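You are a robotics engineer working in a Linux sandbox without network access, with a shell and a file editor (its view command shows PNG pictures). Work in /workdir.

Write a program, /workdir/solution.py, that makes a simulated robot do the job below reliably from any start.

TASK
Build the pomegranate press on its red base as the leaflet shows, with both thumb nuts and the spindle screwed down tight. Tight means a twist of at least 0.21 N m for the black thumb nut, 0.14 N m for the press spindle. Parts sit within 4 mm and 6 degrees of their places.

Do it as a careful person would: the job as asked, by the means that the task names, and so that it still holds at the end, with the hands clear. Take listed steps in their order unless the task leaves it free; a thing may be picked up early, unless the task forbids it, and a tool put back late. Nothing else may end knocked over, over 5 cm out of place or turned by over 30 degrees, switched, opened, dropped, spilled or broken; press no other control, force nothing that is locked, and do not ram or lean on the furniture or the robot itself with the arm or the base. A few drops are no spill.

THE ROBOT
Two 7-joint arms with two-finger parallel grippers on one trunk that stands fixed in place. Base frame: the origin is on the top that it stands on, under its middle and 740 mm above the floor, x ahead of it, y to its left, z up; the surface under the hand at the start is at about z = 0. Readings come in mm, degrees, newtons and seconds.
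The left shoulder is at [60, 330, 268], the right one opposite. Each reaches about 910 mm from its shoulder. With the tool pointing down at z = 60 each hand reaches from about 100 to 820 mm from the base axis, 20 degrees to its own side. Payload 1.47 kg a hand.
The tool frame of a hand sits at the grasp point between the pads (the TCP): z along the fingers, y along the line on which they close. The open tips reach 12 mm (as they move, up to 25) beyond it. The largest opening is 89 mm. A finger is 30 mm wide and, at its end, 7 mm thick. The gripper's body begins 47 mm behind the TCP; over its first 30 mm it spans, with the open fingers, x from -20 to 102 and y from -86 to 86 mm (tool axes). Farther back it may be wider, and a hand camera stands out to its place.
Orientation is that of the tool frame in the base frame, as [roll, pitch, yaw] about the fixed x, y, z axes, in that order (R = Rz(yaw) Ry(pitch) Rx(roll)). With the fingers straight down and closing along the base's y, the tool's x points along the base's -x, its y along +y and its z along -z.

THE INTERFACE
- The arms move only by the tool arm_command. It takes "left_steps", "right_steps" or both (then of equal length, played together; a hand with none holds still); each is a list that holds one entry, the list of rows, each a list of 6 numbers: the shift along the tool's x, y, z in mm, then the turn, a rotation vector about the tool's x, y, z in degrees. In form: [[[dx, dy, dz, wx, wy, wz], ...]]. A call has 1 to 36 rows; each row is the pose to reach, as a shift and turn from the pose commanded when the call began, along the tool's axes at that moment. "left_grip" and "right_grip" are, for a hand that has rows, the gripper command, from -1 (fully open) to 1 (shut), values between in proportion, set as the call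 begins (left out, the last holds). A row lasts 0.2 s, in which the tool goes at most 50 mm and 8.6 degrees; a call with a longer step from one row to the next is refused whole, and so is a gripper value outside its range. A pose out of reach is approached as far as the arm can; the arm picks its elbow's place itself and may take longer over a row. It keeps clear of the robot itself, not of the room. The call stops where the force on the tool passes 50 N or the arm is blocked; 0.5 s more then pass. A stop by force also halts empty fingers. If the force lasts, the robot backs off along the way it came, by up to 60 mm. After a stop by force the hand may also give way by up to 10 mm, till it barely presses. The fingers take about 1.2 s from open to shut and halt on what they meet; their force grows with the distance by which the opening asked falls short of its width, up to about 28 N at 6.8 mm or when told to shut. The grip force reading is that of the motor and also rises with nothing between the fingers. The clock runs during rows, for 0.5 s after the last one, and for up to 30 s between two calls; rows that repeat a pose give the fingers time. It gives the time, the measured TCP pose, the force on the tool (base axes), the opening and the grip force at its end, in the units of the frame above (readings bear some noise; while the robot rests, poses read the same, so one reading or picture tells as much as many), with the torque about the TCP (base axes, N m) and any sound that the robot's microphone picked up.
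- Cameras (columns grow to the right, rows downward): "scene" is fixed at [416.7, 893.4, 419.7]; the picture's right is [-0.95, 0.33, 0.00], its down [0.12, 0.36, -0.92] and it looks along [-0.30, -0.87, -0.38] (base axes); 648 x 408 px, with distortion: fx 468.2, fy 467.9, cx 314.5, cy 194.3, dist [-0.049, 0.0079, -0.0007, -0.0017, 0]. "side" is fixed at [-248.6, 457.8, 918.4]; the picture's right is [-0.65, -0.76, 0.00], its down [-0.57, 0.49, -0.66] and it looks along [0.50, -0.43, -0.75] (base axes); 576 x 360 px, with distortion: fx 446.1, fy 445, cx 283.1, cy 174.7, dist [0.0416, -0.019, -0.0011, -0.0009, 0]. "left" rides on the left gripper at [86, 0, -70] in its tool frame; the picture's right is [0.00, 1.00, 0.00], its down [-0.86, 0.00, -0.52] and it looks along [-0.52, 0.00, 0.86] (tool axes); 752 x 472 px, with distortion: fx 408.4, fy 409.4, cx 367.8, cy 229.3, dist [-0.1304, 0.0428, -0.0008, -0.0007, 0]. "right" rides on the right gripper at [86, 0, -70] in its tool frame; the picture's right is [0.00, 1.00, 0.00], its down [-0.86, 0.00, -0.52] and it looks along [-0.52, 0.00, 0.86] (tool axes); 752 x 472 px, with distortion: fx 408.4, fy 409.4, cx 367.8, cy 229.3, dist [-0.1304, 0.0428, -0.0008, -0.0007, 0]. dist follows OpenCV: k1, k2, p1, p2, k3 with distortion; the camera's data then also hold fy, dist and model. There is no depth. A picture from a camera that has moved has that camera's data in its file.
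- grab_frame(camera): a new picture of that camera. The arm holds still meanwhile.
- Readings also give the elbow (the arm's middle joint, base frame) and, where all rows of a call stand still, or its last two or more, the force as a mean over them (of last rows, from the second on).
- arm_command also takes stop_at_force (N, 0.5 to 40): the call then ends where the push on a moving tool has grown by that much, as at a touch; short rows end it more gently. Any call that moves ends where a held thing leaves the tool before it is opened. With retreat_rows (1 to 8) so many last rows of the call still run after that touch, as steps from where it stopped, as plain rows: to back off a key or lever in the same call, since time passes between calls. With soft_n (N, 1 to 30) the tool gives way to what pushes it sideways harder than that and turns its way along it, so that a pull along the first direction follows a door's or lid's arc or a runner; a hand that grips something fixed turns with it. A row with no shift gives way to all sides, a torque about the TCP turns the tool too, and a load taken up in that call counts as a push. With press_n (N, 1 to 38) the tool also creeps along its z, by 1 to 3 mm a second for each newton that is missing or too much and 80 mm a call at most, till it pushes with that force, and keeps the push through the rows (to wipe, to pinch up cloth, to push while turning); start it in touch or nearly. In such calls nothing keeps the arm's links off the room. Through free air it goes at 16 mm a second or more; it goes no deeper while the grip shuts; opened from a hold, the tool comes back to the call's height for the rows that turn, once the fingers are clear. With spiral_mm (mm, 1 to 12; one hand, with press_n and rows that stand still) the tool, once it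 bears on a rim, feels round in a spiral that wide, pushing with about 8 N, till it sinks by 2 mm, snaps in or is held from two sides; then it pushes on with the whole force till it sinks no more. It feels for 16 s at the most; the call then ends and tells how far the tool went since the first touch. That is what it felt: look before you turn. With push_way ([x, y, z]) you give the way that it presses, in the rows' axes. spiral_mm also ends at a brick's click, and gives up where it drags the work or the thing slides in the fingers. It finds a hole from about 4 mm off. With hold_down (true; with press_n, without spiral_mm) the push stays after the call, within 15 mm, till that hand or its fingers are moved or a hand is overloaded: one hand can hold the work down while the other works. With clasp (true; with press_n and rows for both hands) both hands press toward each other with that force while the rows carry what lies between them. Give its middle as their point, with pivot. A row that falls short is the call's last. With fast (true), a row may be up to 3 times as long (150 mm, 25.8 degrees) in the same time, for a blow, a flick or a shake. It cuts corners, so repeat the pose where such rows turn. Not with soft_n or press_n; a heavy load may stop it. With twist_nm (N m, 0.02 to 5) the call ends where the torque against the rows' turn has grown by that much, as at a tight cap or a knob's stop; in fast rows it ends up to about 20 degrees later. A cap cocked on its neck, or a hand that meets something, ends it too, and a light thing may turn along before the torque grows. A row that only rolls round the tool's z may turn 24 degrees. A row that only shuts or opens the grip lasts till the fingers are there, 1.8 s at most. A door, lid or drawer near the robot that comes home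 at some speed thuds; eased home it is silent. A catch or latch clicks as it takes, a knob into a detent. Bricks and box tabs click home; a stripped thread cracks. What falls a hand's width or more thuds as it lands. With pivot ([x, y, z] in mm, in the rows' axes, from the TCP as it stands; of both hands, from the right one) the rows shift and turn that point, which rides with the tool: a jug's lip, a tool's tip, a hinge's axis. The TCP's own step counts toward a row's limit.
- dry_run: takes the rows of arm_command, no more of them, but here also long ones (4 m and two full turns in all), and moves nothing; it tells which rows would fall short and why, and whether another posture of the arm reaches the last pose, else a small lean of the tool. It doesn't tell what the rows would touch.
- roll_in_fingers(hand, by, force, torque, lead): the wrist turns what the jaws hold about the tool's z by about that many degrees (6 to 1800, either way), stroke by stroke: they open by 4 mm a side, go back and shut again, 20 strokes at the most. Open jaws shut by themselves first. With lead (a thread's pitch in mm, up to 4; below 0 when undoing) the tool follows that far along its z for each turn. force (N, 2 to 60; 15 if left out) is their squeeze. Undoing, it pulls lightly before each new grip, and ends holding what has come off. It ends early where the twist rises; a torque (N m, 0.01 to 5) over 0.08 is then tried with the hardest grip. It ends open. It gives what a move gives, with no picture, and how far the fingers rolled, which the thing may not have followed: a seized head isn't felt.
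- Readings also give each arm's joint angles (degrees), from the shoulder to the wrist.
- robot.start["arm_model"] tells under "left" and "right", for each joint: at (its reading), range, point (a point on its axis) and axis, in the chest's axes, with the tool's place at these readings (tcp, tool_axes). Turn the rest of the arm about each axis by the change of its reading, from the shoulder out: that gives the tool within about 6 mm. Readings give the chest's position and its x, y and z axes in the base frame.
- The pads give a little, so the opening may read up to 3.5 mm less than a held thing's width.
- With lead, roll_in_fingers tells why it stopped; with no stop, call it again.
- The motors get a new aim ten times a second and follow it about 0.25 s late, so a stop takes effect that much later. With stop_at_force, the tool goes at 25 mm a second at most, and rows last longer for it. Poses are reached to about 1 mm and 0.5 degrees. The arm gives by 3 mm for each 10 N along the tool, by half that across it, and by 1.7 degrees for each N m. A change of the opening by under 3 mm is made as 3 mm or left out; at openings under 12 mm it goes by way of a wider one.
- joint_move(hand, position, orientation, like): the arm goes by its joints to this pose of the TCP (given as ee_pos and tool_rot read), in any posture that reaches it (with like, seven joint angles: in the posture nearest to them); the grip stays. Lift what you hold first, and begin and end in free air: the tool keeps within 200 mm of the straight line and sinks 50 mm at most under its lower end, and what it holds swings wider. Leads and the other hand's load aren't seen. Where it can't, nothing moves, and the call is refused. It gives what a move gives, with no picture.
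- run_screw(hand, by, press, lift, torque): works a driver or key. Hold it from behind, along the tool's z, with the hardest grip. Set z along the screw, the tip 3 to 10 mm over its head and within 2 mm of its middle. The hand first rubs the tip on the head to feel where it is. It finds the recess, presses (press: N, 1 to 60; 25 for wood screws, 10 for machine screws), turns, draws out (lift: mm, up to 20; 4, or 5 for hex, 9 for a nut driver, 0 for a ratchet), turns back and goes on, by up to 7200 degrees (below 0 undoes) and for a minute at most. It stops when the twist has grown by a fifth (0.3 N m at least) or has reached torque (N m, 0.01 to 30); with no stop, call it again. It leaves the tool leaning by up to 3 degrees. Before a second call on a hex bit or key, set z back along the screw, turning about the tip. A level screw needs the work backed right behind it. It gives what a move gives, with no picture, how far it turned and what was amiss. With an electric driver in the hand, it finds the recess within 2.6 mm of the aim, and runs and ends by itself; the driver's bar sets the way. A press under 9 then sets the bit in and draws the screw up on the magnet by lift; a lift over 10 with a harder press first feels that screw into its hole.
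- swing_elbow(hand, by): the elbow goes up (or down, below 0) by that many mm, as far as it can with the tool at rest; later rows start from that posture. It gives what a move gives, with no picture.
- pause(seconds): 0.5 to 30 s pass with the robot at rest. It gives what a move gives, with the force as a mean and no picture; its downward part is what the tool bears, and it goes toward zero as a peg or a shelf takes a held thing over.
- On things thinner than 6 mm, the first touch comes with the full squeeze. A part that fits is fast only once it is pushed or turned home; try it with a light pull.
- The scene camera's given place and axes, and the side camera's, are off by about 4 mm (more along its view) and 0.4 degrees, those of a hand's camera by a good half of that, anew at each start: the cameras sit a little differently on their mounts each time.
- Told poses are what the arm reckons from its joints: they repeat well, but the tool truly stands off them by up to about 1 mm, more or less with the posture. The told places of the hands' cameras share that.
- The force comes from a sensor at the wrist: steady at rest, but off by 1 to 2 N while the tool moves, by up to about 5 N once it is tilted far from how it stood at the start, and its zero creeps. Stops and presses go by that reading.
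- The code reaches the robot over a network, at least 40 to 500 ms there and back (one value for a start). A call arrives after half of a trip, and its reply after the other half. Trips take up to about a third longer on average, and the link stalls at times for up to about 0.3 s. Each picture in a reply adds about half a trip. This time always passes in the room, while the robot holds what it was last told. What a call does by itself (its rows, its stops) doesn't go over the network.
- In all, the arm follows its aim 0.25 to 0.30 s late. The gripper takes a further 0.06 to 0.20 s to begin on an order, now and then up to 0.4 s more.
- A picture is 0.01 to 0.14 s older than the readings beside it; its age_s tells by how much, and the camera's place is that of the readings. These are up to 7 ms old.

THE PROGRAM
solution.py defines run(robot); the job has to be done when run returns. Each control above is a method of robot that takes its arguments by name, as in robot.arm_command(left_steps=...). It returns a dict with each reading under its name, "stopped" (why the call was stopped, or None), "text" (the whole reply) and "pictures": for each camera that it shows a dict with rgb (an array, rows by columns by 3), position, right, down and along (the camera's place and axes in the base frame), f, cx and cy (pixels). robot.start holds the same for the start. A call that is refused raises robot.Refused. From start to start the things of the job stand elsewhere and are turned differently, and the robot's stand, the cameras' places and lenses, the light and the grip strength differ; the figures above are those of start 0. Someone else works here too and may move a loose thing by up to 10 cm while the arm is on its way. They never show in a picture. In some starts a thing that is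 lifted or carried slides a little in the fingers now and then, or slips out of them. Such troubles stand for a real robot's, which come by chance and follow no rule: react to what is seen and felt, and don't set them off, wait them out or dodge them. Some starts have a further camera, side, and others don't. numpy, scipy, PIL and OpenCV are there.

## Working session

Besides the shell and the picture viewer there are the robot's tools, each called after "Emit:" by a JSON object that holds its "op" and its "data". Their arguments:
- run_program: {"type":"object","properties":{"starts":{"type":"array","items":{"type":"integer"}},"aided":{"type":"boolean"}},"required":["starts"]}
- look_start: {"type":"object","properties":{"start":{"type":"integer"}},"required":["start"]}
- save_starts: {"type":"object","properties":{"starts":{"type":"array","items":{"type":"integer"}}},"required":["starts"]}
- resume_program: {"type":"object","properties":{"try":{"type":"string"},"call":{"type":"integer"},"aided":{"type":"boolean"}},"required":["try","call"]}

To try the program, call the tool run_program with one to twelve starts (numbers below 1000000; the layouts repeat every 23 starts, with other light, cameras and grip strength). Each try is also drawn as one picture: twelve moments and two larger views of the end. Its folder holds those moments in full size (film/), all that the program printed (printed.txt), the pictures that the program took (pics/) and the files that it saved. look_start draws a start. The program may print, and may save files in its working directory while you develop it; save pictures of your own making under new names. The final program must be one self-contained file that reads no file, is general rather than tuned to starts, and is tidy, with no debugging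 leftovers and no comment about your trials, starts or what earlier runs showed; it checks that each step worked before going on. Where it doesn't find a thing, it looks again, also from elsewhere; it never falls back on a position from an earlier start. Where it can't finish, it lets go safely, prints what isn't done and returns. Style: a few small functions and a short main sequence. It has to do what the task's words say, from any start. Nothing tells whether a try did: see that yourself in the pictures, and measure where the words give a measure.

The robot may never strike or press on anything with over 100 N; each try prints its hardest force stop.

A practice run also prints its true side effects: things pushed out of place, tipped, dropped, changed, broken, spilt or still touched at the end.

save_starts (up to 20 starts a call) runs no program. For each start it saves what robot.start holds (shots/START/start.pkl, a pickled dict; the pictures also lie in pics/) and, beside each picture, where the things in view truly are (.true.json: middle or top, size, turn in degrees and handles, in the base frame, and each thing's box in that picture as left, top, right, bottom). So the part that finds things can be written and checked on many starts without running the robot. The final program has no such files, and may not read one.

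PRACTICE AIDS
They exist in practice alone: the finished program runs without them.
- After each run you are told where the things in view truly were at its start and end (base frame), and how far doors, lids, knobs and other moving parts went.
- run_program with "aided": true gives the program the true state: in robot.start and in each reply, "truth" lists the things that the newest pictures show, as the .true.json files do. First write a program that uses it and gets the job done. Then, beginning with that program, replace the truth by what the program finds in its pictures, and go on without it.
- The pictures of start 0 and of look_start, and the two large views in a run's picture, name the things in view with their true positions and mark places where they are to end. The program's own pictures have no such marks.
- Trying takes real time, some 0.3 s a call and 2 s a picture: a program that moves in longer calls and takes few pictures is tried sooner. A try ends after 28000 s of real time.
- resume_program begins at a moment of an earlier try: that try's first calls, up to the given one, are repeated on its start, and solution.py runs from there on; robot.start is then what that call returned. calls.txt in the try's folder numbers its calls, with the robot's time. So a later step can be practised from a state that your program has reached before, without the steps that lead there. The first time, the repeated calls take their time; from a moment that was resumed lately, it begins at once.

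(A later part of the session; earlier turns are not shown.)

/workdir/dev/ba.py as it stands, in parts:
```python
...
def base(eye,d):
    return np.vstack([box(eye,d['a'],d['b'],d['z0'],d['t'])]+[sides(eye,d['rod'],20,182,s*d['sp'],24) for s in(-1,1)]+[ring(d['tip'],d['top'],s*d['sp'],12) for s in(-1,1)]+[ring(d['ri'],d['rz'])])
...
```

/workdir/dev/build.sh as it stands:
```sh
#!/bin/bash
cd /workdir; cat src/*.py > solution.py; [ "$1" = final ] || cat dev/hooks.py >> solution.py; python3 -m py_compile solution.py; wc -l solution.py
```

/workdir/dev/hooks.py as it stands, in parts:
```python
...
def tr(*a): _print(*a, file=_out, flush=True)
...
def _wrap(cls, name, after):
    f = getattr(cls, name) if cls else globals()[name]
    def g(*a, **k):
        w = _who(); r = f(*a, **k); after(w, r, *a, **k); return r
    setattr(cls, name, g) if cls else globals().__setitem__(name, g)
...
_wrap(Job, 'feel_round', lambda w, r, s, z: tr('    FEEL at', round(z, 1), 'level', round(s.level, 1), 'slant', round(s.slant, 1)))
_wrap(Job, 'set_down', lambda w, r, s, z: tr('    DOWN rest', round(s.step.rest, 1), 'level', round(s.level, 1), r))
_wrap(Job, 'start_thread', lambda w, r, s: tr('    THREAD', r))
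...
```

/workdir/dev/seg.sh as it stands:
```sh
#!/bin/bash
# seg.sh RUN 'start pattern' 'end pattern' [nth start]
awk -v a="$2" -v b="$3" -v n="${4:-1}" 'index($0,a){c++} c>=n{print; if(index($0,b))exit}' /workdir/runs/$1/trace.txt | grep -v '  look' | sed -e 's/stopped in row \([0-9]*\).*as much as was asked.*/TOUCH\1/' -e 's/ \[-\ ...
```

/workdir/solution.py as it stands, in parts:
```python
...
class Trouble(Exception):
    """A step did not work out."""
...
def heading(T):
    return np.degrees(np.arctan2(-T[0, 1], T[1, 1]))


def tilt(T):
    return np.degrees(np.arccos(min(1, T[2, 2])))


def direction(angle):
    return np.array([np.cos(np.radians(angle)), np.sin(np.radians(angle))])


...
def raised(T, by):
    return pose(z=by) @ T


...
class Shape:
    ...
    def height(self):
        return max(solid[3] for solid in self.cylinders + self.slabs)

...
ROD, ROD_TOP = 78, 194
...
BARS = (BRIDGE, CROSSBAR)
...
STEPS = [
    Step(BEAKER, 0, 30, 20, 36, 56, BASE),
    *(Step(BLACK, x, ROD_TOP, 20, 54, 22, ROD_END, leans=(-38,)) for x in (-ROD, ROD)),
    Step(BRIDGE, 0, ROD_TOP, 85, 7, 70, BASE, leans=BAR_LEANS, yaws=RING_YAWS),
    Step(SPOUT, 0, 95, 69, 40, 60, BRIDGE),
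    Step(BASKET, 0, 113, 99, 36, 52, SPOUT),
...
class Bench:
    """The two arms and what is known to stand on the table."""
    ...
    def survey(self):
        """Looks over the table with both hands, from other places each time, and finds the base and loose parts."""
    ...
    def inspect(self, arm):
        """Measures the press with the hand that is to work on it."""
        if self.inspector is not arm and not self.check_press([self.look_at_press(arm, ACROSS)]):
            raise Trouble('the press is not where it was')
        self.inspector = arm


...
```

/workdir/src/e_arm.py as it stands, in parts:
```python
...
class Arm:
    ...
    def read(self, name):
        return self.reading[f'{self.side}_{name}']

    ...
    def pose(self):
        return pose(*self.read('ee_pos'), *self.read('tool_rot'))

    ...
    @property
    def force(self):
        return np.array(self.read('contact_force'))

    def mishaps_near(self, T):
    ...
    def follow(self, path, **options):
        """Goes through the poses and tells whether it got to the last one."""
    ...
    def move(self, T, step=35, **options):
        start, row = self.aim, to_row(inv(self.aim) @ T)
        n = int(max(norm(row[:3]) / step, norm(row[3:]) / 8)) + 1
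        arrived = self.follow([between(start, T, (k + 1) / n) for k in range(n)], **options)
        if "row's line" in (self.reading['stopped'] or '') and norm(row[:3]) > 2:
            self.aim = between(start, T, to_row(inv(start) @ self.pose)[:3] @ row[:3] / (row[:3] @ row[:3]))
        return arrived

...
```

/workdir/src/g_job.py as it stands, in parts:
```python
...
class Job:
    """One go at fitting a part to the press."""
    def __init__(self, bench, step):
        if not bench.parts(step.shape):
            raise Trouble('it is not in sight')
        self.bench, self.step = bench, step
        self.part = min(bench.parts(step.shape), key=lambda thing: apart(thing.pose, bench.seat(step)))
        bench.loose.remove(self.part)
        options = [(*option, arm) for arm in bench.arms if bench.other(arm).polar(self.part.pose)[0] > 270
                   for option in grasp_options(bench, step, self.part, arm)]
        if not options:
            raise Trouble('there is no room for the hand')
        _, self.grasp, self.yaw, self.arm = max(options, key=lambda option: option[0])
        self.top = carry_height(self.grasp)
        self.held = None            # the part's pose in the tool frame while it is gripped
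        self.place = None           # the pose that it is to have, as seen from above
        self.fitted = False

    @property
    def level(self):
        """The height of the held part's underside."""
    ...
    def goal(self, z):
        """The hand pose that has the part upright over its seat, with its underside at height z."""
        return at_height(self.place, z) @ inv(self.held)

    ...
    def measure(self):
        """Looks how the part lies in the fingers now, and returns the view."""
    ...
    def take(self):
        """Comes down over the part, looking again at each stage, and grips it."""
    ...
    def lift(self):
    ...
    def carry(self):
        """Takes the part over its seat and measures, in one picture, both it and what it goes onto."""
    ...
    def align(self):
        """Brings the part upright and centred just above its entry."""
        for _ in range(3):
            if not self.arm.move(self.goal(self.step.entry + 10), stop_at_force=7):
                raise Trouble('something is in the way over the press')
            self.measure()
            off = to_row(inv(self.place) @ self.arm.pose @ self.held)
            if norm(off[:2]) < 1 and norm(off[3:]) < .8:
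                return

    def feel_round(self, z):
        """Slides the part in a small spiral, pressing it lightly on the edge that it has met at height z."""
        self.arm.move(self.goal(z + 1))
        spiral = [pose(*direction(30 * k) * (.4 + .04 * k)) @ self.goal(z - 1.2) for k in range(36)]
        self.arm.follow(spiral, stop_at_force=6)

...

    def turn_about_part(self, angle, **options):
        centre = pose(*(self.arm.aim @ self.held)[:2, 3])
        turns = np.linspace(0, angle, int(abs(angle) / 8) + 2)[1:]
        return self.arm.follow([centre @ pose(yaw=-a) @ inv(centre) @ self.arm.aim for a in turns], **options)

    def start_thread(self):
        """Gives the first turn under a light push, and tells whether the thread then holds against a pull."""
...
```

```bash
cd /workdir; grep -n "soft_n\|spiral_mm" dev/*.py src/*.py | head; for r in 019_start19; do echo "--- $r"; W=150 dev/seg.sh $r '==  crossbar' 'crossbar: ' | awk '/align/{c++} c>=1' | head -70; done
```

```text
dev/aided1.py:62:            if s.r['stopped'] or 'press_n' in kw or 'soft_n' in kw: s.aim=s.T
dev/aided1.py:115:            a.follow([a.aim]*2,'spiral',press_n=8,spiral_mm=4)
dev/aided2.py:68:            if s.r['stopped'] or 'press_n' in kw or 'soft_n' in kw: s.aim=s.T
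dev/aided2.py:136:            a.follow([a.aim]*2,'spiral',press_n=8,spiral_mm=4,push_way=up)
dev/aided3.py:68:            if s.r['stopped'] or 'press_n' in kw or 'soft_n' in kw: s.aim=s.T
dev/aided3.py:182:            print('  spiral'); a.follow([a.aim]*2,'spiral',press_n=8,spiral_mm=4,push_way=up)
--- 019_start19
 align t=731.8 l [242.6 108.1 225.1] 84.9 w 28.1 F [0.7, 0.0, -2.8] M [-0.03, 0.1, 0.01] 
 fit measure crossbar q=0.86 [242.8 108.2 204. ] yaw 84.9 tilt 1.0 true-> [ 0.3 -0.1 0. ] tilt 1 yaw -95.0
 align t=734.8 l [242.7 108.3 226.1] 84.9 w 28.1 F [0.1, 0.7, -3.1] M [-0.12, 0.01, 0.0] 
 fit measure crossbar q=0.87 [242.8 108.5 203.5] yaw 85.0 tilt 0.3 true-> [ 0.2 -0.4 0.5] tilt 0 yaw -95.0
 enter t=738.5 l [242.8 107.9 215.9] 84.9 w 28.1 F [0.2, 0.5, -2.6] M [-0.1, 0.05, 0.0] TOUCH1
 fit measure crossbar q=0.88 [243. 107.9 193.7] yaw 85.0 tilt 0.6 true-> [-0. -0.8 1.3] tilt 0 yaw -95.0
 feel_round t=741.5 l [242.9 107.9 217.7] 84.9 w 28.1 F [0.0, 0.4, -2.5] M [-0.08, 0.01, 0.0] 
 feel_round t=749.1 l [242.1 107.6 215.2] 85.3 w 28.1 F [0.2, 3.8, -1.7] M [-0.03, 0.03, 0.01] TOUCH35
 FEEL at 194.5 level 192.8 slant 0.6
 enter t=750.1 l [242.4 107.7 214.5] 85.2 w 28.1 F [0.4, 4.1, -2.5] M [-0.02, 0.06, -0.03] TOUCH1
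 fit measure crossbar q=0.86 [242.5 107.6 192.2] yaw 85.3 tilt 0.4 true-> [-0.5 -0.6 0.8] tilt 0 yaw -95.0
 feel_round t=753.4 l [242.4 107.8 214.5] 85.1 w 28.1 F [-3.3, 7.5, -1.8] M [0.08, 0.13, -0.05] 
 feel_round t=756.3 l [242.4 107.9 213.2] 85.1 w 28.1 F [-3.2, 4.5, -1.3] M [-0.01, 0.11, 0.0] TOUCH12
 FEEL at 192.6 level 190.9 slant 0.1
 enter t=757.2 l [242.4 107.9 213. ] 85.1 w 28.1 F [-2.9, 4.3, -1.7] M [0.07, 0.12, -0.02] TOUCH1
 fit measure crossbar q=0.83 [242.3 107.3 191. ] yaw 85.2 tilt 0.3 true-> [-0.3 -0.3 0. ] tilt 0 yaw -95.0
 feel_round t=760.2 l [242.4 107.9 212.9] 85.1 w 28.1 F [-5.6, 6.5, -2.5] M [-0.01, 0.16, 0.02] 
 feel_round t=765.4 l [242.3 107.9 212.8] 85.1 w 28.1 F [-0.6, 1.5, -2.4] M [-0.08, 0.04, -0.07] TOUCH23
 FEEL at 191.3 level 190.8 slant 0.2
 ENTER to 188 level 190.8 False
 insert t=766.5 l [241.9 108.1 225.7] 85.1 w 28.1 F [0.1, 0.6, -2.7] M [-0.11, 0.02, 0.0] 
 align t=767.2 l [243. 108.2 226.3] 85.1 w 28.1 F [0.3, 0.5, -2.8] M [-0.09, 0.04, 0.0] 
 fit measure crossbar q=0.88 [243. 108. 203.9] yaw 85.2 tilt 0.1 true-> [ 0. -1. 0.1] tilt 0 yaw -95.0
 enter t=771.0 l [242.5 108. 215.7] 85.2 w 28.1 F [-0.5, 0.5, -2.7] M [-0.08, 0.07, 0.06] TOUCH1
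 fit measure crossbar q=0.86 [242.6 107.9 193.3] yaw 85.4 tilt 0.5 true-> [-0.6 -1. 0.7] tilt 1 yaw -95.0
 feel_round t=774.0 l [242.5 107.2 217.2] 84.7 w 28.1 F [0.7, 0.6, -2.6] M [-0.13, 0.11, 0.0] 
 feel_round t=779.4 l [242.3 107.2 215.7] 84.8 w 28.1 F [0.1, 1.6, -1.3] M [-0.07, 0.05, 0.04] TOUCH24
 FEEL at 193.9 level 193.3 slant 0.2
 enter t=780.3 l [242.4 107.2 215.7] 84.8 w 28.1 F [0.1, 0.6, -3.0] M [-0.11, 0.02, 0.0] TOUCH1
 fit measure crossbar q=0.87 [243.4 105.5 193.7] yaw 85.1 tilt 0.4 true-> [-0.4 -0.5 0.3] tilt 0 yaw -95.0
 feel_round t=783.3 l [242.8 107.9 217.2] 84.9 w 28.1 F [0.4, 0.6, -2.7] M [-0.12, 0.07, 0.0] 
 feel_round t=789.0 l [242.6 107.5 215.2] 85.1 w 28.1 F [-3.1, 1.4, -2.0] M [-0.15, 0.1, 0.09] TOUCH25
 FEEL at 194.3 level 192.8 slant 0.2
 enter t=789.9 l [243.5 107.5 215.9] 85.3 w 28.1 F [-0.5, 0.5, -1.4] M [0.0, 0.08, 0.07] TOUCH1
 fit measure crossbar q=0.88 [244.6 106.5 193.7] yaw 85.0 tilt 0.3 true-> [-0.6 -0.5 0.3] tilt 0 yaw -95.0
 feel_round t=792.6 l [243. 107.7 216.2] 84.7 w 28.1 F [0.3, 0.8, -3.0] M [-0.14, 0.05, 0.0] 
 feel_round t=794.8 l [242.5 107.9 215.2] 84.9 w 28.1 F [-0.8, 1.2, -2.0] M [-0.08, 0.08, 0.07] TOUCH8
 FEEL at 194.1 level 192.8 slant 0.4
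 ENTER to 188 level 192.8 False
 insert t=795.9 l [242.5 108.1 225.5] 84.8 w 28.1 F [0.2, 0.6, -2.8] M [-0.1, 0.04, 0.0] 
 align t=796.6 l [242.4 108.1 225.3] 84.8 w 28.1 F [0.4, 0.7, -2.8] M [-0.13, 0.08, 0.0] 
 fit measure crossbar q=0.89 [242.6 108.1 203. ] yaw 85.0 tilt 0.2 true-> [-0.6 -1.1 1. ] tilt 0 yaw -95.0
 enter t=800.3 l [242.9 106.8 216. ] 84.8 w 28.1 F [0.3, 0.8, -2.4] M [-0.14, 0.05, 0.01] TOUCH1
 fit measure crossbar q=0.84 [242.9 106.2 194.3] yaw 84.9 tilt 0.1 true-> [ 0.1 -0.2 0.7] tilt 0 yaw -95.0
 feel_round t=803.4 l [242.7 108.6 217. ] 84.8 w 28.1 F [0.2, 0.7, -2.6] M [-0.13, 0.04, 0.0] 
 feel_round t=811.4 l [242.7 107. 215.6] 85.1 w 28.1 F [0.1, 3.2, -1.3] M [0.05, 0.04, 0.02] TOUCH36
 FEEL at 194.5 level 193.6 slant 0.3
 enter t=812.3 l [242.9 107. 215.7] 85.1 w 28.1 F [0.5, 1.2, -2.4] M [-0.11, 0.07, -0.01] TOUCH1
 fit measure crossbar q=0.86 [242.9 106.9 193.4] yaw 85.3 tilt 0.3 true-> [ 0.1 -0.8 0.6] tilt 0 yaw -95.0
 feel_round t=815.1 l [243.3 107.4 217. ] 84.7 w 28.1 F [0.5, 1.1, -2.7] M [-0.2, 0.08, -0.01] 
 feel_round t=818.8 l [242.5 107.7 214.3] 85.1 w 28.1 F [-0.2, 0.7, -2.7] M [-0.07, 0.03, 0.0] TOUCH15
 FEEL at 193.9 level 191.9 slant 0.2
 enter t=819.9 l [242.2 109.5 211.8] 84.9 w 28.1 F [-0.1, 0.9, -2.9] M [-0.15, 0.03, 0.01] TOUCH1
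 fit measure crossbar q=0.82 [242.5 109. 188.7] yaw 85.2 tilt 0.4 true-> [-0.5 -0.9 1.3] tilt 0 yaw -95.0
 feel_round t=822.6 l [242.4 108.6 211.6] 85.0 w 28.1 F [-3.3, 1.9, -2.8] M [-0.11, 0.09, 0.26] 
 feel_round t=828.1 l [242.4 107.8 210.5] 85.0 w 28.1 F [-3.6, 4.3, -1.4] M [-0.15, 0.1, 0.03] TOUCH24
 FEEL at 189.2 level 188.1 slant 0.4
 ENTER to 188 level 188.1 False
 insert t=829.3 l [243.3 106.9 226.3] 84.4 w 28.1 F [-0.1, 0.7, -2.8] M [-0.12, 0.0, 0.0] 
 align t=830.1 l [243.1 106.7 226.3] 84.5 w 28.1 F [0.1, 0.9, -2.8] M [-0.15, 0.03, 0.0] 
 fit measure crossbar q=0.87 [243.2 106.3 204.1] yaw 84.8 tilt 0.2 true-> [-0.2 -0.3 0.9] tilt 1 yaw -95.0
 align t=832.7 l [243.1 107.6 226.9] 84.5 w 28.1 F [0.2, 1.0, -2.6] M [-0.16, 0.04, 0.0] 
 fit measure crossbar q=0.78 [243.3 105.9 205.1] yaw 85.0 tilt 1.7 true-> [-0.3 0.9 -0.1] tilt 1 yaw -95.0
 align t=835.7 l [243. 108. 226.2] 84.5 w 28.1 F [0.2, 0.8, -2.6] M [-0.14, 0.03, 0.0] 
 fit measure crossbar q=0.79 [243.4 107.2 204.2] yaw 85.1 tilt 0.6 true-> [-0.4 -0.3 -0.2] tilt 1 yaw -95.0
 enter t=839.5 l [242.9 108.5 212.1] 84.5 w 28.1 F [0.0, 0.7, -2.7] M [-0.09, 0.06, -0.03] TOUCH1
 fit measure crossbar q=0.77 [243.3 104.9 192.8] yaw 85.3 tilt 0.4 true-> [-0.2 3.1 -1.8] tilt 3 yaw -96.0
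 feel_round t=842.5 l [242.1 109.3 213.3] 84.5 w 28.1 F [0.4, -7.8, -5.6] M [-0.15, -0.02, 0.1] 
 feel_round t=845.6 l [242.2 109.2 212.1] 84.6 w 28.1 F [-0.8, 0.0, -1.1] M [-0.08, 0.05, 0.06] TOUCH13
 FEEL at 193.4 level 192.5 slant 0.3
```

```bash
cd /workdir; grep PROBE runs/020_start9/trace.txt | head -60 | cut -c1-120
```

```text
PROBE 188 perp +0.3 told +0.02 -0.01 +0.37 yaw -0.05 F -0.2 +0.2 -0.2 M -0.01
PROBE 188 perp +0.6 told +0.02 -0.01 +0.37 yaw -0.05 F -0.2 +0.1 -0.2 M -0.01
PROBE 188 perp +0.9 told +0.02 -0.01 +0.37 yaw -0.05 F -0.2 +0.0 +0.0 M -0.01
PROBE 188 perp +1.2 told +0.06 +1.29 -0.63 yaw -0.05 F -0.4 +0.1 +0.0 M -0.01
PROBE 188 perp +1.5 told -0.04 +1.20 -0.53 yaw -0.05 F -0.2 +0.2 -0.1 M -0.01
PROBE 188 perp +1.8 told +0.06 +1.19 -0.63 yaw -0.05 F -0.3 +0.1 +0.1 M -0.01
PROBE 188 perp +2.1 told -0.12 +1.77 +0.07 yaw +0.13 F -0.0 -1.1 +0.3 M +0.08
PROBE 188 perp +2.4 told -0.22 +1.81 +0.07 yaw +0.15 F -0.0 -1.3 -0.0 M +0.10
PROBE 188 perp +2.7 told -0.22 +1.81 +0.07 yaw +0.15 F -0.1 -1.5 +0.2 M +0.10
PROBE 188 perp +3.0 told -0.22 +1.88 -0.03 yaw +0.23 F +0.6 -3.3 +0.9 M +0.08
PROBE 188 perp +3.3 told -0.32 +1.84 -0.03 yaw +0.21 F +0.3 -3.3 +0.9 M +0.08
PROBE 188 perp +3.6 told -0.32 +1.84 -0.13 yaw +0.21 F +0.2 -3.6 +0.7 M +0.09
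PROBE 188 perp -0.3 told +0.41 -0.22 -0.83 yaw +0.05 F -0.1 +0.6 -0.1 M +0.02
PROBE 188 perp -0.6 told +0.14 -0.42 -0.92 yaw +0.20 F +0.7 +3.2 -0.1 M +0.10
PROBE 188 perp -0.9 told +0.04 -0.41 -0.92 yaw +0.20 F +0.7 +3.2 +0.0 M +0.11
PROBE 188 perp -1.2 told +0.04 -0.41 -0.92 yaw +0.20 F +0.6 +3.1 -0.2 M +0.11
PROBE 188 perp -1.5 told +0.04 -0.41 -0.92 yaw +0.20 F +0.6 +3.2 -0.2 M +0.10
PROBE 188 perp -1.8 told +0.04 -0.37 -0.92 yaw +0.22 F -1.4 +6.1 -0.1 M +0.14
PROBE 188 along +0.3 told -0.16 -0.30 -0.03 yaw -0.05 F -0.1 +0.1 +0.1 M -0.01
PROBE 188 along +0.6 told -0.16 -0.30 -0.03 yaw -0.05 F -0.1 +0.1 +0.1 M -0.01
PROBE 188 along +0.9 told +1.02 -0.84 -0.73 yaw -0.05 F -0.9 +0.1 -0.1 M -0.01
PROBE 188 along +1.2 told +0.92 -0.84 -0.73 yaw -0.05 F -0.7 +0.1 +0.0 M -0.01
PROBE 188 along +1.5 told +0.92 -0.84 -0.73 yaw -0.05 F -0.7 +0.2 +0.0 M -0.01
PROBE 188 along +1.8 told +0.99 -0.54 -0.24 yaw -0.05 F -3.3 -0.2 -0.6 M -0.01
PROBE 188 along +2.1 told +0.99 -0.54 -0.14 yaw -0.05 F -3.4 -0.2 -0.6 M +0.00
PROBE 188 along +2.4 told +0.99 -0.54 -0.14 yaw -0.05 F -3.1 +0.0 -0.4 M -0.01
PROBE 188 along +2.7 told +0.95 -0.58 -0.04 yaw -0.07 F -5.7 -0.9 -0.6 M -0.01
PROBE 188 along -0.3 told +0.32 -0.82 -0.53 yaw -0.05 F -0.2 +0.0 +0.0 M -0.01
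PROBE 188 along -0.6 told +0.32 -0.82 -0.53 yaw -0.05 F -0.1 -0.1 -0.2 M -0.01
PROBE 188 along -0.9 told -0.95 +0.03 -0.33 yaw -0.05 F +0.2 +0.1 -0.1 M -0.01
PROBE 188 along -1.2 told -0.95 +0.03 -0.43 yaw -0.05 F +0.0 +0.1 +0.0 M -0.01
PROBE 188 along -1.5 told -0.95 +0.03 -0.33 yaw -0.05 F -0.1 -0.2 -0.1 M +0.00
PROBE 188 along -1.8 told -0.98 -0.12 -0.92 yaw +0.07 F +2.4 +0.0 -0.7 M +0.01
PROBE 188 along -2.1 told -0.98 -0.12 -0.92 yaw +0.07 F +2.5 +0.1 -0.6 M +0.00
PROBE 188 along -2.4 told -0.98 -0.12 -0.82 yaw +0.07 F +2.4 +0.0 -0.6 M +0.00
PROBE 188 along -2.7 told -1.04 -0.22 -1.01 yaw +0.07 F +5.3 +0.8 +0.9 M +0.00
PROBE 188 yaw +0.2 told -0.16 -0.10 -0.23 yaw -0.05 F -0.2 +0.0 -0.1 M -0.01
PROBE 188 yaw +0.4 told -0.05 -0.17 +0.27 yaw +0.55 F -0.3 +0.0 -0.1 M -0.01
PROBE 188 yaw +0.6 told -0.05 -0.18 +0.17 yaw +0.45 F -0.3 +0.0 -0.1 M +0.00
PROBE 188 yaw +0.8 told -0.05 -0.25 -0.33 yaw +0.95 F -0.2 -0.5 +0.2 M -0.06
PROBE 188 yaw +1.0 told +0.05 -0.25 +0.17 yaw +0.95 F -0.1 -0.2 -0.2 M -0.05
PROBE 188 yaw +1.2 told -0.05 -0.25 -0.03 yaw +0.95 F +0.0 +0.1 +1.0 M -0.28
PROBE 188 yaw +1.4 told -0.05 -0.25 -0.13 yaw +0.95 F -0.4 -0.1 +1.2 M -0.29
PROBE 188 yaw +1.6 told -0.05 -0.24 -0.13 yaw +1.05 F -0.6 -0.7 -0.9 M -0.51
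PROBE 188 yaw -0.2 told +0.24 -0.31 -0.13 yaw +0.05 F -0.1 -0.2 +0.2 M +0.00
PROBE 188 yaw -0.4 told +0.23 -0.34 +0.27 yaw -0.45 F -0.3 +0.0 +0.1 M -0.01
PROBE 188 yaw -0.6 told +0.23 -0.30 +0.27 yaw -0.43 F -0.2 -0.1 +0.2 M -0.01
PROBE 188 yaw -0.8 told -0.37 -0.28 -0.43 yaw -0.43 F +0.8 +0.8 +0.4 M +0.21
PROBE 188 yaw -1.0 told -0.31 -0.29 -0.24 yaw -0.63 F -1.1 -0.3 -1.1 M +0.46
PROBE 178 perp +0.3 told -0.10 -0.13 -0.06 yaw +0.02 F -0.2 -0.1 -0.1 M -0.01
PROBE 178 perp +0.6 told -0.10 -0.13 -0.06 yaw +0.02 F -0.1 -0.2 +0.1 M +0.00
PROBE 178 perp +0.9 told -0.18 +0.66 +0.14 yaw -0.08 F -0.1 -0.2 -0.1 M -0.01
PROBE 178 perp +1.2 told -0.18 +0.57 -0.06 yaw +0.02 F -0.1 -0.3 -0.1 M -0.03
PROBE 178 perp +1.5 told -0.18 +0.57 -0.06 yaw +0.02 F -0.1 -0.3 -0.2 M -0.03
PROBE 178 perp +1.8 told -0.31 +0.82 +0.44 yaw -0.20 F +0.1 -2.8 -0.4 M -0.14
PROBE 178 perp +2.1 told -0.27 +0.82 +0.44 yaw -0.20 F +0.1 -2.7 -0.3 M -0.14
PROBE 178 perp +2.4 told -0.11 +0.87 +0.54 yaw -0.22 F -1.4 -3.9 -0.2 M -0.15
PROBE 178 perp -0.3 told +0.10 -0.14 +0.04 yaw +0.02 F -0.3 -0.2 +0.3 M +0.00
PROBE 178 perp -0.6 told +0.10 -0.14 -0.06 yaw +0.02 F -0.1 -0.1 +0.0 M +0.00
PROBE 178 perp -0.9 told +0.42 -0.62 +0.25 yaw -0.16 F -0.2 +1.3 +0.0 M -0.11
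```

```bash
cd /workdir; cp -r src src_019; python3 - <<'E'
import re
p='src/g_job.py'; s=open(p).read()
a=s.index('    def feel_round(self, z):'); b=s.index('    def turn_about_part(')
s=s[:a]+'''    def upright(self, z):
        """Like goal, but over the spot where the part is now."""
        T = self.arm.aim @ self.held
        return pose(*T[:2, 3], z, yaw=heading(T)) @ inv(self.held)

    def give_way(self):
        """If a rod or wall pushes the part sideways, moves it clear of that and on toward the middle."""
        x, y, twist = self.arm.side_load - self.idle
        if np.hypot(x, y) > 1.5 or abs(twist) > .12:
            tcp = pose(*self.arm.aim[:3, 3])
            shift = pose(*np.clip([.45 * x, .45 * y], -2, 2), yaw=np.clip(1.5 * twist, -.6, .6))
            self.arm.move(tcp @ shift @ inv(tcp) @ self.arm.aim)

    def feel_round(self, z):
        """Slides the part in a small spiral, pressing it lightly on the edge that it has met at height z."""
        self.arm.move(self.upright(z + 1))
        spiral = [pose(*direction(45 * k) * (.8 + .045 * k), -1.9 - .035 * k) @ self.arm.aim for k in range(35)]
        self.arm.follow(spiral + [raised(self.arm.aim, -3)], stop_at_force=6)
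        self.give_way()

    def enter(self, z):
        """Lowers the part past an edge to height z. A bar that catches at one end tips rather than pushes back."""
        bar = self.step.shape in BARS
        for _ in range(6):
            if not self.arm.move(self.upright(z), stop_at_force=5) or bar:
                self.give_way()
                self.measure()
            if self.level < z + 2 and not (bar and self.slant > 1.3):
                return True
            self.feel_round(self.level + bar * ROD * np.radians(self.slant))
        return False

    def set_down(self):
        """Lowers the part the rest of the way, yielding if it binds, and tells whether it rests at its height."""
        arm, rest = self.arm, self.step.rest
        for _ in range(4):
            if self.level > rest + 20:
                arm.move(raised(arm.aim, rest + 5 - self.level), stop_at_force=10)
            if arm.move(raised(arm.aim, rest - 7 - self.level), stop_at_force=5):
                return False
            if abs(self.level - rest) < 2.2:
                return True
            arm.move(raised(arm.aim, 1.5))
            self.give_way()
            self.measure()
        return False

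    def insert(self):
        """Puts the part onto its rods or into its hole. The rods have further edges a little below their tips."""
        step = self.step
        stages = sorted({max(step.entry - depth, step.rest + 3) for depth in (6, 13)}, reverse=True)
        for _ in range(4):
            self.align()
            if all(map(self.enter, stages)) and self.set_down() and (not step.pitch or self.start_thread()):
                return
            if not self.arm.move(raised(self.arm.aim, step.entry + 10 - self.level), stop_at_force=20):
                raise Trouble('it is stuck part way')
        raise Trouble('it does not go into its place')

'''+s[b:]
s=s.replace('''            if norm(off[:2]) < 1 and norm(off[3:]) < .8:
                return
''','''            if norm(off[:2]) < 1 and norm(off[3:]) < .8:
                break
        self.idle = self.arm.side_load
        self.arm.move(self.goal(self.step.entry + 4), stop_at_force=7)
''')
s=s.replace('''        self.fitted = False

    @property
    def level''','''        self.idle = None            # the arm's side load while the part hangs free
        self.fitted = False

    @property
    def level''')
open(p,'w').write(s)
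p='src/e_arm.py'; s=open(p).read()
s=s.replace('''    def force(self):
        return np.array(self.read('contact_force'))
''','''    def side_load(self):
        """The force on the hand along x and y, and the torque about z."""
        return np.r_[self.read('contact_force')[:2], self.read('ft_torque')[2]]
''')
open(p,'w').write(s)
p='dev/hooks.py'; s=open(p).read()
s=s.replace("_wrap(Job, 'set_down', lambda w, r, s, z:","_wrap(Job, 'set_down', lambda w, r, s:")
open(p,'w').write(s)
E
grep -n "\.force" src/*.py
cat > dev/x_ins.py <<'E'

def _run(robot):
    bench = Bench(robot); bench.survey()
    rng = np.random.default_rng(int(abs(robot.start['right_ee_pos'][0] * 1000)))
    x, y = bench.base.pose[:2, 3]
    which = min({(255, 122): 9, (241, 117): 9, (256, 90): 9, (243, 108): 9, (251, 97): 3, (244, 113): 3, (308, 170): 3, (297, 148): 9}.items(), key=lambda kv: np.hypot(kv[0][0] - x, kv[0][1] - y))[1]
    job = Job(bench, STEPS[which]); arm = job.arm
    bench.inspect(arm); job.take(); job.lift(); job.carry()
    place = job.place
    for k in range(9):
        e = np.r_[direction(rng.uniform(0, 360)) * (0, 1, 1.5, 2)[k % 4], rng.uniform(-.35, .35) * (k > 0)]
        job.place = place @ pose(*e[:2], yaw=e[2])
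        job.align(); t = arm.reading['t']
        ok = all(map(job.enter, (188, 181)))
        T = inv(place) @ arm.pose @ job.held
        tr('TRIAL', job.step.shape.name, e, ok, 'took', round(arm.reading['t'] - t), 'at', T[:2, 3], round(heading(T), 1), 'lean', round(tilt(arm.pose @ pose(pitch=180)), 1))
        if not arm.move(raised(arm.aim, 204 - job.level), stop_at_force=20): tr('TRIAL stuck')
        if arm.reading['t'] > 700: break
E
cat src/*.py dev/hooks.py dev/x_ins.py > solution.py; python3 -m py_compile solution.py
```

```text
(no output)
```

Emit:
{"op": "run_program", "data": {"starts": [1,3,5,7,9,16,19,21], "aided": true}}

```text
start 1: the program ran to its end; ended at 357 s after 252 calls; force stops 0; side effects: pp head is still touched; picture: runs/021_start1/film.png
truly, at the start (base frame, mm): red press base middle [255.0, 122.0, 97.0], turned -90.0 degrees; steel juice beaker middle [77.0, -190.0, 26.0], turned -153.0 degrees; black spacer middle [427.0, -211.0, 42.0], turned 179.0 degrees; brass spacer middle [424.0, -317.0, 48.0], turned 179.0 degrees; black spacer middle [425.0, -264.0, 42.0], turned 179.0 degrees; brass spacer middle [423.0, -370.0, 48.0], turned 179.0 degrees; funnel bridge middle [314.0, 406.0, 18.0], turned 0.0 degrees; white drip spout middle [326.0, -228.0, 34.0], turned 179.0 degrees; seed basket middle [197.0, -32.0, 25.0], turned -173.0 degrees; wooden plunger middle [115.0, 58.0, 17.0], turned -170.0 degrees; red crossbar middle [315.0, 321.0, 21.0], turned 0.0 degrees; black thumb nut middle [377.0, 151.0, 9.0], turned 162.0 degrees; black thumb nut middle [376.0, 37.0, 9.0], turned -160.0 degrees; press spindle middle [324.0, -343.0, 46.0], turned -91.0 degrees; leaflet middle [523.0, 99.0,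 133.0], turned -91.0 degrees; bar rest middle [315.0, 366.0, 7.0], turned 0.0 degrees
truly, at the end (base frame, mm): red press base middle [255.0, 122.0, 97.0], turned -90.0 degrees; steel juice beaker middle [77.0, -190.0, 26.0], turned -153.0 degrees; black spacer middle [427.0, -211.0, 42.0], turned 179.0 degrees; brass spacer middle [424.0, -317.0, 48.0], turned 179.0 degrees; black spacer middle [425.0, -264.0, 42.0], turned 179.0 degrees; brass spacer middle [423.0, -370.0, 48.0], turned 179.0 degrees; funnel bridge middle [314.0, 406.0, 18.0], turned 0.0 degrees; white drip spout middle [326.0, -228.0, 34.0], turned 179.0 degrees; seed basket middle [197.0, -32.0, 25.0], turned -173.0 degrees; wooden plunger middle [115.0, 58.0, 17.0], turned -170.0 degrees; red crossbar middle [255.0, 122.0, 212.0], turned -90.0 degrees; black thumb nut middle [377.0, 151.0, 9.0], turned 162.0 degrees; black thumb nut middle [376.0, 37.0, 9.0], turned -160.0 degrees; press spindle middle [324.0, -343.0, 46.0], turned -91.0 degrees; leaflet middle [523.0, 99.0, 133.0], turned -91.0 degrees; bar rest middle [315.0, 366.0, 7.0], turned 0.0 degrees

start 3: the program ran to its end; ended at 503 s after 302 calls; force stops 0; side effects: pp bridge is still touched; picture: runs/021_start3/film.png
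truly, at the start (base frame, mm): red press base middle [308.0, 170.0, 97.0], turned -101.0 degrees; steel juice beaker middle [106.0, -70.0, 26.0], turned -170.0 degrees; black spacer middle [448.0, -162.0, 42.0], turned -175.0 degrees; brass spacer middle [457.0, -268.0, 48.0], turned -175.0 degrees; black spacer middle [453.0, -215.0, 42.0], turned -175.0 degrees; brass spacer middle [461.0, -321.0, 48.0], turned -175.0 degrees; funnel bridge middle [227.0, 440.0, 18.0], turned 9.0 degrees; white drip spout middle [350.0, -191.0, 34.0], turned -175.0 degrees; seed basket middle [164.0, 84.0, 25.0], turned -170.0 degrees; wooden plunger middle [155.0, 200.0, 17.0], turned 144.0 degrees; red crossbar middle [240.0, 356.0, 21.0], turned 9.0 degrees; black thumb nut middle [415.0, 220.0, 9.0], turned -180.0 degrees; black thumb nut middle [415.0, 150.0, 9.0], turned -180.0 degrees; press spindle middle [360.0, -305.0, 46.0], turned -85.0 degrees; steel mill crown middle [415.0, 550.0, 25.0], turned -180.0 degrees; steel mill crown middle [320.0, 550.0, 25.0], turned -180.0 degrees
truly, at the end (base frame, mm): red press base middle [308.0, 170.0, 97.0], turned -101.0 degrees; steel juice beaker middle [106.0, -70.0, 26.0], turned -170.0 degrees; black spacer middle [448.0, -162.0, 42.0], turned -175.0 degrees; brass spacer middle [457.0, -268.0, 48.0], turned -175.0 degrees; black spacer middle [453.0, -215.0, 42.0], turned -175.0 degrees; brass spacer middle [461.0, -321.0, 48.0], turned -175.0 degrees; funnel bridge middle [307.0, 171.0, 210.0], turned -101.0 degrees; white drip spout middle [350.0, -191.0, 34.0], turned -175.0 degrees; seed basket middle [164.0, 84.0, 25.0], turned -170.0 degrees; wooden plunger middle [155.0, 200.0, 17.0], turned 144.0 degrees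; red crossbar middle [240.0, 356.0, 21.0], turned 9.0 degrees; black thumb nut middle [415.0, 220.0, 9.0], turned -180.0 degrees; black thumb nut middle [415.0, 150.0, 9.0], turned -180.0 degrees; press spindle middle [360.0, -305.0, 46.0], turned -85.0 degrees; leaflet middle [554.0, 121.0, 133.0], turned -88.0 degrees; bar rest middle [233.0, 400.0, 7.0], turned 9.0 degrees

start 5: the program ran to its end; ended at 618 s after 308 calls; force stops 0; side effects: pp bridge is still touched; picture: runs/021_start5/film.png
truly, at the start (base frame, mm): red press base middle [244.0, 113.0, 97.0], turned -95.0 degrees; steel juice beaker middle [157.0, -233.0, 26.0], turned -149.0 degrees; black spacer middle [372.0, -208.0, 42.0], turned -178.0 degrees; brass spacer middle [376.0, -314.0, 48.0], turned -178.0 degrees; black spacer middle [374.0, -261.0, 42.0], turned -178.0 degrees; brass spacer middle [379.0, -367.0, 48.0], turned -178.0 degrees; funnel bridge middle [245.0, 371.0, 18.0], turned 2.0 degrees; white drip spout middle [273.0, -232.0, 34.0], turned -178.0 degrees; seed basket middle [119.0, 65.0, 25.0], turned 171.0 degrees; wooden plunger middle [115.0, 166.0, 17.0], turned 154.0 degrees; red crossbar middle [248.0, 286.0, 21.0], turned 2.0 degrees; black thumb nut middle [380.0, 235.0, 9.0], turned -169.0 degrees; black thumb nut middle [344.0, 176.0, 9.0], turned -179.0 degrees; press spindle middle [278.0, -347.0, 46.0], turned -88.0 degrees; leaflet middle [517.0, 147.0, 133.0], turned -92.0 degrees; steel mill crown middle [365.0, 500.0, 25.0], turned -180.0 degrees
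truly, at the end (base frame, mm): red press base middle [244.0, 113.0, 97.0], turned -95.0 degrees; steel juice beaker middle [157.0, -233.0, 26.0], turned -149.0 degrees; black spacer middle [372.0, -208.0, 42.0], turned -178.0 degrees; brass spacer middle [376.0, -314.0, 48.0], turned -178.0 degrees; black spacer middle [374.0, -261.0, 42.0], turned -178.0 degrees; brass spacer middle [379.0, -367.0, 48.0], turned -178.0 degrees; funnel bridge middle [243.0, 114.0, 210.0], turned -95.0 degrees; white drip spout middle [273.0, -232.0, 34.0], turned -178.0 degrees; seed basket middle [119.0, 65.0, 25.0], turned 171.0 degrees; wooden plunger middle [115.0, 166.0, 17.0], turned 154.0 degrees; red crossbar middle [248.0, 286.0, 21.0], turned 2.0 degrees; black thumb nut middle [380.0, 235.0, 9.0], turned -169.0 degrees; black thumb nut middle [344.0, 176.0, 9.0], turned -179.0 degrees; press spindle middle [278.0, -347.0, 46.0], turned -88.0 degrees; leaflet middle [517.0, 147.0, 133.0], turned -92.0 degrees; bar rest middle [246.0, 331.0, 7.0], turned 2.0 degrees

start 7: the program crashed; ended at 115 s after 55 calls; force stops 0; side effects: none; picture: runs/021_start7/film.png
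truly, at the start (base frame, mm): red press base middle [256.0, 90.0, 97.0], turned -101.0 degrees; steel juice beaker middle [99.0, -224.0, 26.0], turned -173.0 degrees; black spacer middle [376.0, -198.0, 42.0], turned 178.0 degrees; brass spacer middle [372.0, -304.0, 48.0], turned 178.0 degrees; black spacer middle [374.0, -251.0, 42.0], turned 178.0 degrees; brass spacer middle [370.0, -357.0, 48.0], turned 178.0 degrees; funnel bridge middle [257.0, 358.0, 18.0], turned -32.0 degrees; white drip spout middle [276.0, -214.0, 34.0], turned 178.0 degrees; seed basket middle [95.0, 77.0, 25.0], turned 151.0 degrees; wooden plunger middle [90.0, 161.0, 17.0], turned -177.0 degrees; red crossbar middle [213.0, 285.0, 21.0], turned -32.0 degrees; black thumb nut middle [375.0, 212.0, 9.0], turned 177.0 degrees; black thumb nut middle [376.0, 77.0, 9.0], turned 177.0 degrees; press spindle middle [271.0, -329.0, 46.0], turned -92.0 degrees; steel mill crown middle [365.0, 500.0, 25.0], turned -180.0 degrees; leaflet middle [518.0, 153.0, 133.0], turned -93.0 degrees
truly, at the end (base frame, mm): red press base middle [256.0, 90.0, 97.0], turned -101.0 degrees; steel juice beaker middle [99.0, -224.0, 26.0], turned -173.0 degrees; black spacer middle [376.0, -198.0, 42.0], turned 178.0 degrees; brass spacer middle [372.0, -304.0, 48.0], turned 178.0 degrees; black spacer middle [374.0, -251.0, 42.0], turned 178.0 degrees; brass spacer middle [370.0, -357.0, 48.0], turned 178.0 degrees; funnel bridge middle [257.0, 358.0, 18.0], turned -32.0 degrees; white drip spout middle [276.0, -214.0, 34.0], turned 178.0 degrees; seed basket middle [95.0, 77.0, 25.0], turned 151.0 degrees; wooden plunger middle [90.0, 161.0, 17.0], turned -177.0 degrees; red crossbar middle [256.0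, 90.0, 33.0], turned 79.0 degrees; black thumb nut middle [375.0, 212.0, 9.0], turned 177.0 degrees; black thumb nut middle [376.0, 77.0, 9.0], turned 177.0 degrees; press spindle middle [271.0, -329.0, 46.0], turned -92.0 degrees; leaflet middle [518.0, 153.0, 133.0], turned -93.0 degrees; bar rest middle [236.0, 324.0, 7.0], turned -32.0 degrees
Traceback (most recent call last):
  File "solution.py", line 1194, in run
    try: _run(robot)
         ~~~~^^^^^^^
  File "solution.py", line 1210, in _run
    job.align(); t = arm.reading['t']
    ~~~~~~~~~^^
  File "solution.py", line 932, in align
    raise Trouble('something is in the way over the press')
<run_path>.Trouble: something is in the way over the press

start 9: the program ran to its end; ended at 324 s after 228 calls; force stops 0; side effects: pp head is still touched; picture: runs/021_start9/film.png
truly, at the start (base frame, mm): red press base middle [241.0, 117.0, 97.0], turned -88.0 degrees; steel juice beaker middle [155.0, -258.0, 26.0], turned -165.0 degrees; black spacer middle [367.0, -192.0, 42.0], turned 180.0 degrees; brass spacer middle [366.0, -298.0, 48.0], turned 180.0 degrees; black spacer middle [367.0, -245.0, 42.0], turned 180.0 degrees; brass spacer middle [366.0, -351.0, 48.0], turned 180.0 degrees; funnel bridge middle [222.0, 404.0, 18.0], turned 11.0 degrees; white drip spout middle [267.0, -211.0, 34.0], turned 180.0 degrees; seed basket middle [85.0, 64.0, 25.0], turned 166.0 degrees; wooden plunger middle [126.0, 197.0, 17.0], turned -153.0 degrees; red crossbar middle [238.0, 320.0, 21.0], turned 11.0 degrees; black thumb nut middle [357.0, 225.0, 9.0], turned 171.0 degrees; black thumb nut middle [358.0, 172.0, 9.0], turned -179.0 degrees; press spindle middle [266.0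, -326.0, 46.0], turned -90.0 degrees; leaflet middle [513.0, 95.0, 133.0], turned -90.0 degrees; bar rest middle [229.0, 365.0, 7.0], turned 11.0 degrees
truly, at the end (base frame, mm): red press base middle [241.0, 117.0, 97.0], turned -88.0 degrees; steel juice beaker middle [155.0, -258.0, 26.0], turned -165.0 degrees; black spacer middle [367.0, -192.0, 42.0], turned 180.0 degrees; brass spacer middle [366.0, -298.0, 48.0], turned 180.0 degrees; black spacer middle [367.0, -245.0, 42.0], turned 180.0 degrees; brass spacer middle [366.0, -351.0, 48.0], turned 180.0 degrees; funnel bridge middle [222.0, 404.0, 18.0], turned 11.0 degrees; white drip spout middle [267.0, -211.0, 34.0], turned 180.0 degrees; seed basket middle [85.0, 64.0, 25.0], turned 166.0 degrees; wooden plunger middle [126.0, 197.0, 17.0], turned -153.0 degrees; red crossbar middle [242.0, 116.0, 212.0], turned -88.0 degrees; black thumb nut middle [357.0, 225.0, 9.0], turned 171.0 degrees; black thumb nut middle [358.0, 172.0, 9.0], turned -179.0 degrees; press spindle middle [266.0, -326.0, 46.0], turned -90.0 degrees; leaflet middle [513.0, 95.0, 133.0], turned -90.0 degrees; bar rest middle [229.0, 365.0, 7.0], turned 11.0 degrees

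start 16: the program crashed; ended at 278 s after 126 calls; force stops 0; side effects: none; picture: runs/021_start16/film.png
truly, at the start (base frame, mm): red press base middle [251.0, 97.0, 97.0], turned -84.0 degrees; steel juice beaker middle [136.0, -158.0, 26.0], turned 146.0 degrees; black spacer middle [352.0, -190.0, 42.0], turned -178.0 degrees; brass spacer middle [357.0, -296.0, 48.0], turned -178.0 degrees; black spacer middle [355.0, -243.0, 42.0], turned -178.0 degrees; brass spacer middle [359.0, -349.0, 48.0], turned -178.0 degrees; funnel bridge middle [292.0, 385.0, 18.0], turned -1.0 degrees; white drip spout middle [253.0, -215.0, 34.0], turned -178.0 degrees; seed basket middle [122.0, 69.0, 25.0], turned 164.0 degrees; wooden plunger middle [127.0, 201.0, 17.0], turned 177.0 degrees; red crossbar middle [291.0, 300.0, 21.0], turned -1.0 degrees; black thumb nut middle [377.0, 159.0, 9.0], turned -179.0 degrees; black thumb nut middle [351.0, 68.0, 9.0], turned -171.0 degrees; press spindle middle [258.0, -329.0, 46.0], turned -88.0 degrees; steel mill crown middle [365.0, 500.0, 25.0], turned -180.0 degrees; leaflet middle [524.0, 13.0, 133.0], turned -88.0 degrees
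truly, at the end (base frame, mm): red press base middle [251.0, 97.0, 97.0], turned -84.0 degrees; steel juice beaker middle [136.0, -158.0, 26.0], turned 146.0 degrees; black spacer middle [352.0, -190.0, 42.0], turned -178.0 degrees; brass spacer middle [357.0, -296.0, 48.0], turned -178.0 degrees; black spacer middle [355.0, -243.0, 42.0], turned -178.0 degrees; brass spacer middle [359.0, -349.0, 48.0], turned -178.0 degrees; funnel bridge middle [251.0, 95.0, 182.0], turned -84.0 degrees; white drip spout middle [253.0, -215.0, 34.0], turned -178.0 degrees; seed basket middle [122.0, 69.0, 25.0], turned 164.0 degrees; wooden plunger middle [127.0, 201.0, 17.0], turned 177.0 degrees; red crossbar middle [291.0, 300.0, 21.0], turned -1.0 degrees; black thumb nut middle [377.0, 159.0, 9.0], turned -179.0 degrees; black thumb nut middle [351.0, 68.0, 9.0], turned -171.0 degrees; press spindle middle [258.0, -329.0, 46.0], turned -88.0 degrees; leaflet middle [524.0, 13.0, 133.0], turned -88.0 degrees; bar rest middle [291.0, 345.0, 7.0], turned -1.0 degrees
Traceback (most recent call last):
  File "solution.py", line 1194, in run
    try: _run(robot)
         ~~~~^^^^^^^
  File "solution.py", line 1211, in _run
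    ok = all(map(job.enter, (188, 181)))
  File "solution.py", line 1163, in g
    w = _who(); r = f(*a, **k); after(w, r, *a, **k); return r
                    ~^^^^^^^^^
  File "solution.py", line 966, in enter
    self.measure()
    ~~~~~~~~~~~~^^
  File "solution.py", line 864, in measure
    raise Trouble('it is not in the fingers')
<run_path>.Trouble: it is not in the fingers

start 19: the program ran to its end; ended at 386 s after 270 calls; force stops 0; side effects: pp head is still touched; picture: runs/021_start19/film.png
truly, at the start (base frame, mm): red press base middle [241.0, 108.0, 97.0], turned -95.0 degrees; steel juice beaker middle [138.0, -107.0, 26.0], turned -161.0 degrees; black spacer middle [378.0, -218.0, 42.0], turned -177.0 degrees; brass spacer middle [384.0, -324.0, 48.0], turned -177.0 degrees; black spacer middle [381.0, -271.0, 42.0], turned -177.0 degrees; brass spacer middle [388.0, -377.0, 48.0], turned -177.0 degrees; funnel bridge middle [292.0, 359.0, 18.0], turned 4.0 degrees; white drip spout middle [279.0, -244.0, 34.0], turned -177.0 degrees; seed basket middle [116.0, 68.0, 25.0], turned -176.0 degrees; wooden plunger middle [104.0, 172.0, 17.0], turned -147.0 degrees; red crossbar middle [299.0, 274.0, 21.0], turned 4.0 degrees; black thumb nut middle [369.0, 194.0, 9.0], turned 146.0 degrees; black thumb nut middle [344.0, 63.0, 9.0], turned 173.0 degrees; press spindle middle [286.0, -359.0, 46.0], turned -87.0 degrees; leaflet middle [510.0, 42.0, 133.0], turned -91.0 degrees; bar rest middle [295.0, 319.0, 7.0], turned 4.0 degrees
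truly, at the end (base frame, mm): red press base middle [241.0, 108.0, 97.0], turned -95.0 degrees; steel juice beaker middle [138.0, -107.0, 26.0], turned -161.0 degrees; black spacer middle [378.0, -218.0, 42.0], turned -177.0 degrees; brass spacer middle [384.0, -324.0, 48.0], turned -177.0 degrees; black spacer middle [381.0, -271.0, 42.0], turned -177.0 degrees; brass spacer middle [388.0, -377.0, 48.0], turned -177.0 degrees; funnel bridge middle [292.0, 359.0, 18.0], turned 4.0 degrees; white drip spout middle [279.0, -244.0, 34.0], turned -177.0 degrees; seed basket middle [116.0, 68.0, 25.0], turned -176.0 degrees; wooden plunger middle [104.0, 172.0, 17.0], turned -147.0 degrees; red crossbar middle [241.0, 108.0, 212.0], turned -95.0 degrees; black thumb nut middle [369.0, 194.0, 9.0], turned 146.0 degrees; black thumb nut middle [344.0, 63.0, 9.0], turned 173.0 degrees; press spindle middle [286.0, -359.0, 46.0], turned -87.0 degrees; leaflet middle [510.0, 42.0, 133.0], turned -91.0 degrees; bar rest middle [295.0, 319.0, 7.0], turned 4.0 degrees

start 21: the program ran to its end; ended at 432 s after 287 calls; force stops 0; side effects: pp head is still touched; picture: runs/021_start21/film.png
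truly, at the start (base frame, mm): red press base middle [241.0, 138.0, 97.0], turned -93.0 degrees; steel juice beaker middle [166.0, -197.0, 26.0], turned 174.0 degrees; black spacer middle [415.0, -215.0, 42.0], turned 178.0 degrees; brass spacer middle [410.0, -321.0, 48.0], turned 178.0 degrees; black spacer middle [412.0, -268.0, 42.0], turned 178.0 degrees; brass spacer middle [408.0, -374.0, 48.0], turned 178.0 degrees; funnel bridge middle [327.0, 399.0, 18.0], turned -11.0 degrees; white drip spout middle [314.0, -231.0, 34.0], turned 178.0 degrees; seed basket middle [129.0, 42.0, 25.0], turned -161.0 degrees; wooden plunger middle [100.0, 201.0, 17.0], turned -170.0 degrees; red crossbar middle [311.0, 316.0, 21.0], turned -11.0 degrees; black thumb nut middle [347.0, 183.0, 9.0], turned -154.0 degrees; black thumb nut middle [356.0, 43.0, 9.0], turned 165.0 degrees; press spindle middle [309.0, -346.0, 46.0], turned -92.0 degrees; leaflet middle [520.0, 99.0, 133.0], turned -90.0 degrees; steel mill crown middle [365.0, 500.0, 25.0], turned 180.0 degrees
truly, at the end (base frame, mm): red press base middle [241.0, 138.0, 97.0], turned -93.0 degrees; steel juice beaker middle [166.0, -197.0, 26.0], turned 174.0 degrees; black spacer middle [415.0, -215.0, 42.0], turned 178.0 degrees; brass spacer middle [410.0, -321.0, 48.0], turned 178.0 degrees; black spacer middle [412.0, -268.0, 42.0], turned 178.0 degrees; brass spacer middle [408.0, -374.0, 48.0], turned 178.0 degrees; funnel bridge middle [327.0, 399.0, 18.0], turned -11.0 degrees; white drip spout middle [314.0, -231.0, 34.0], turned 178.0 degrees; seed basket middle [129.0, 42.0, 25.0], turned -161.0 degrees; wooden plunger middle [100.0, 201.0, 17.0], turned -170.0 degrees; red crossbar middle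 [243.0, 139.0, 211.0], turned 87.0 degrees; black thumb nut middle [347.0, 183.0, 9.0], turned -154.0 degrees; black thumb nut middle [356.0, 43.0, 9.0], turned 165.0 degrees; press spindle middle [309.0, -346.0, 46.0], turned -92.0 degrees; leaflet middle [520.0, 99.0, 133.0], turned -90.0 degrees; bar rest middle [319.0, 360.0, 7.0], turned -11.0 degrees
```

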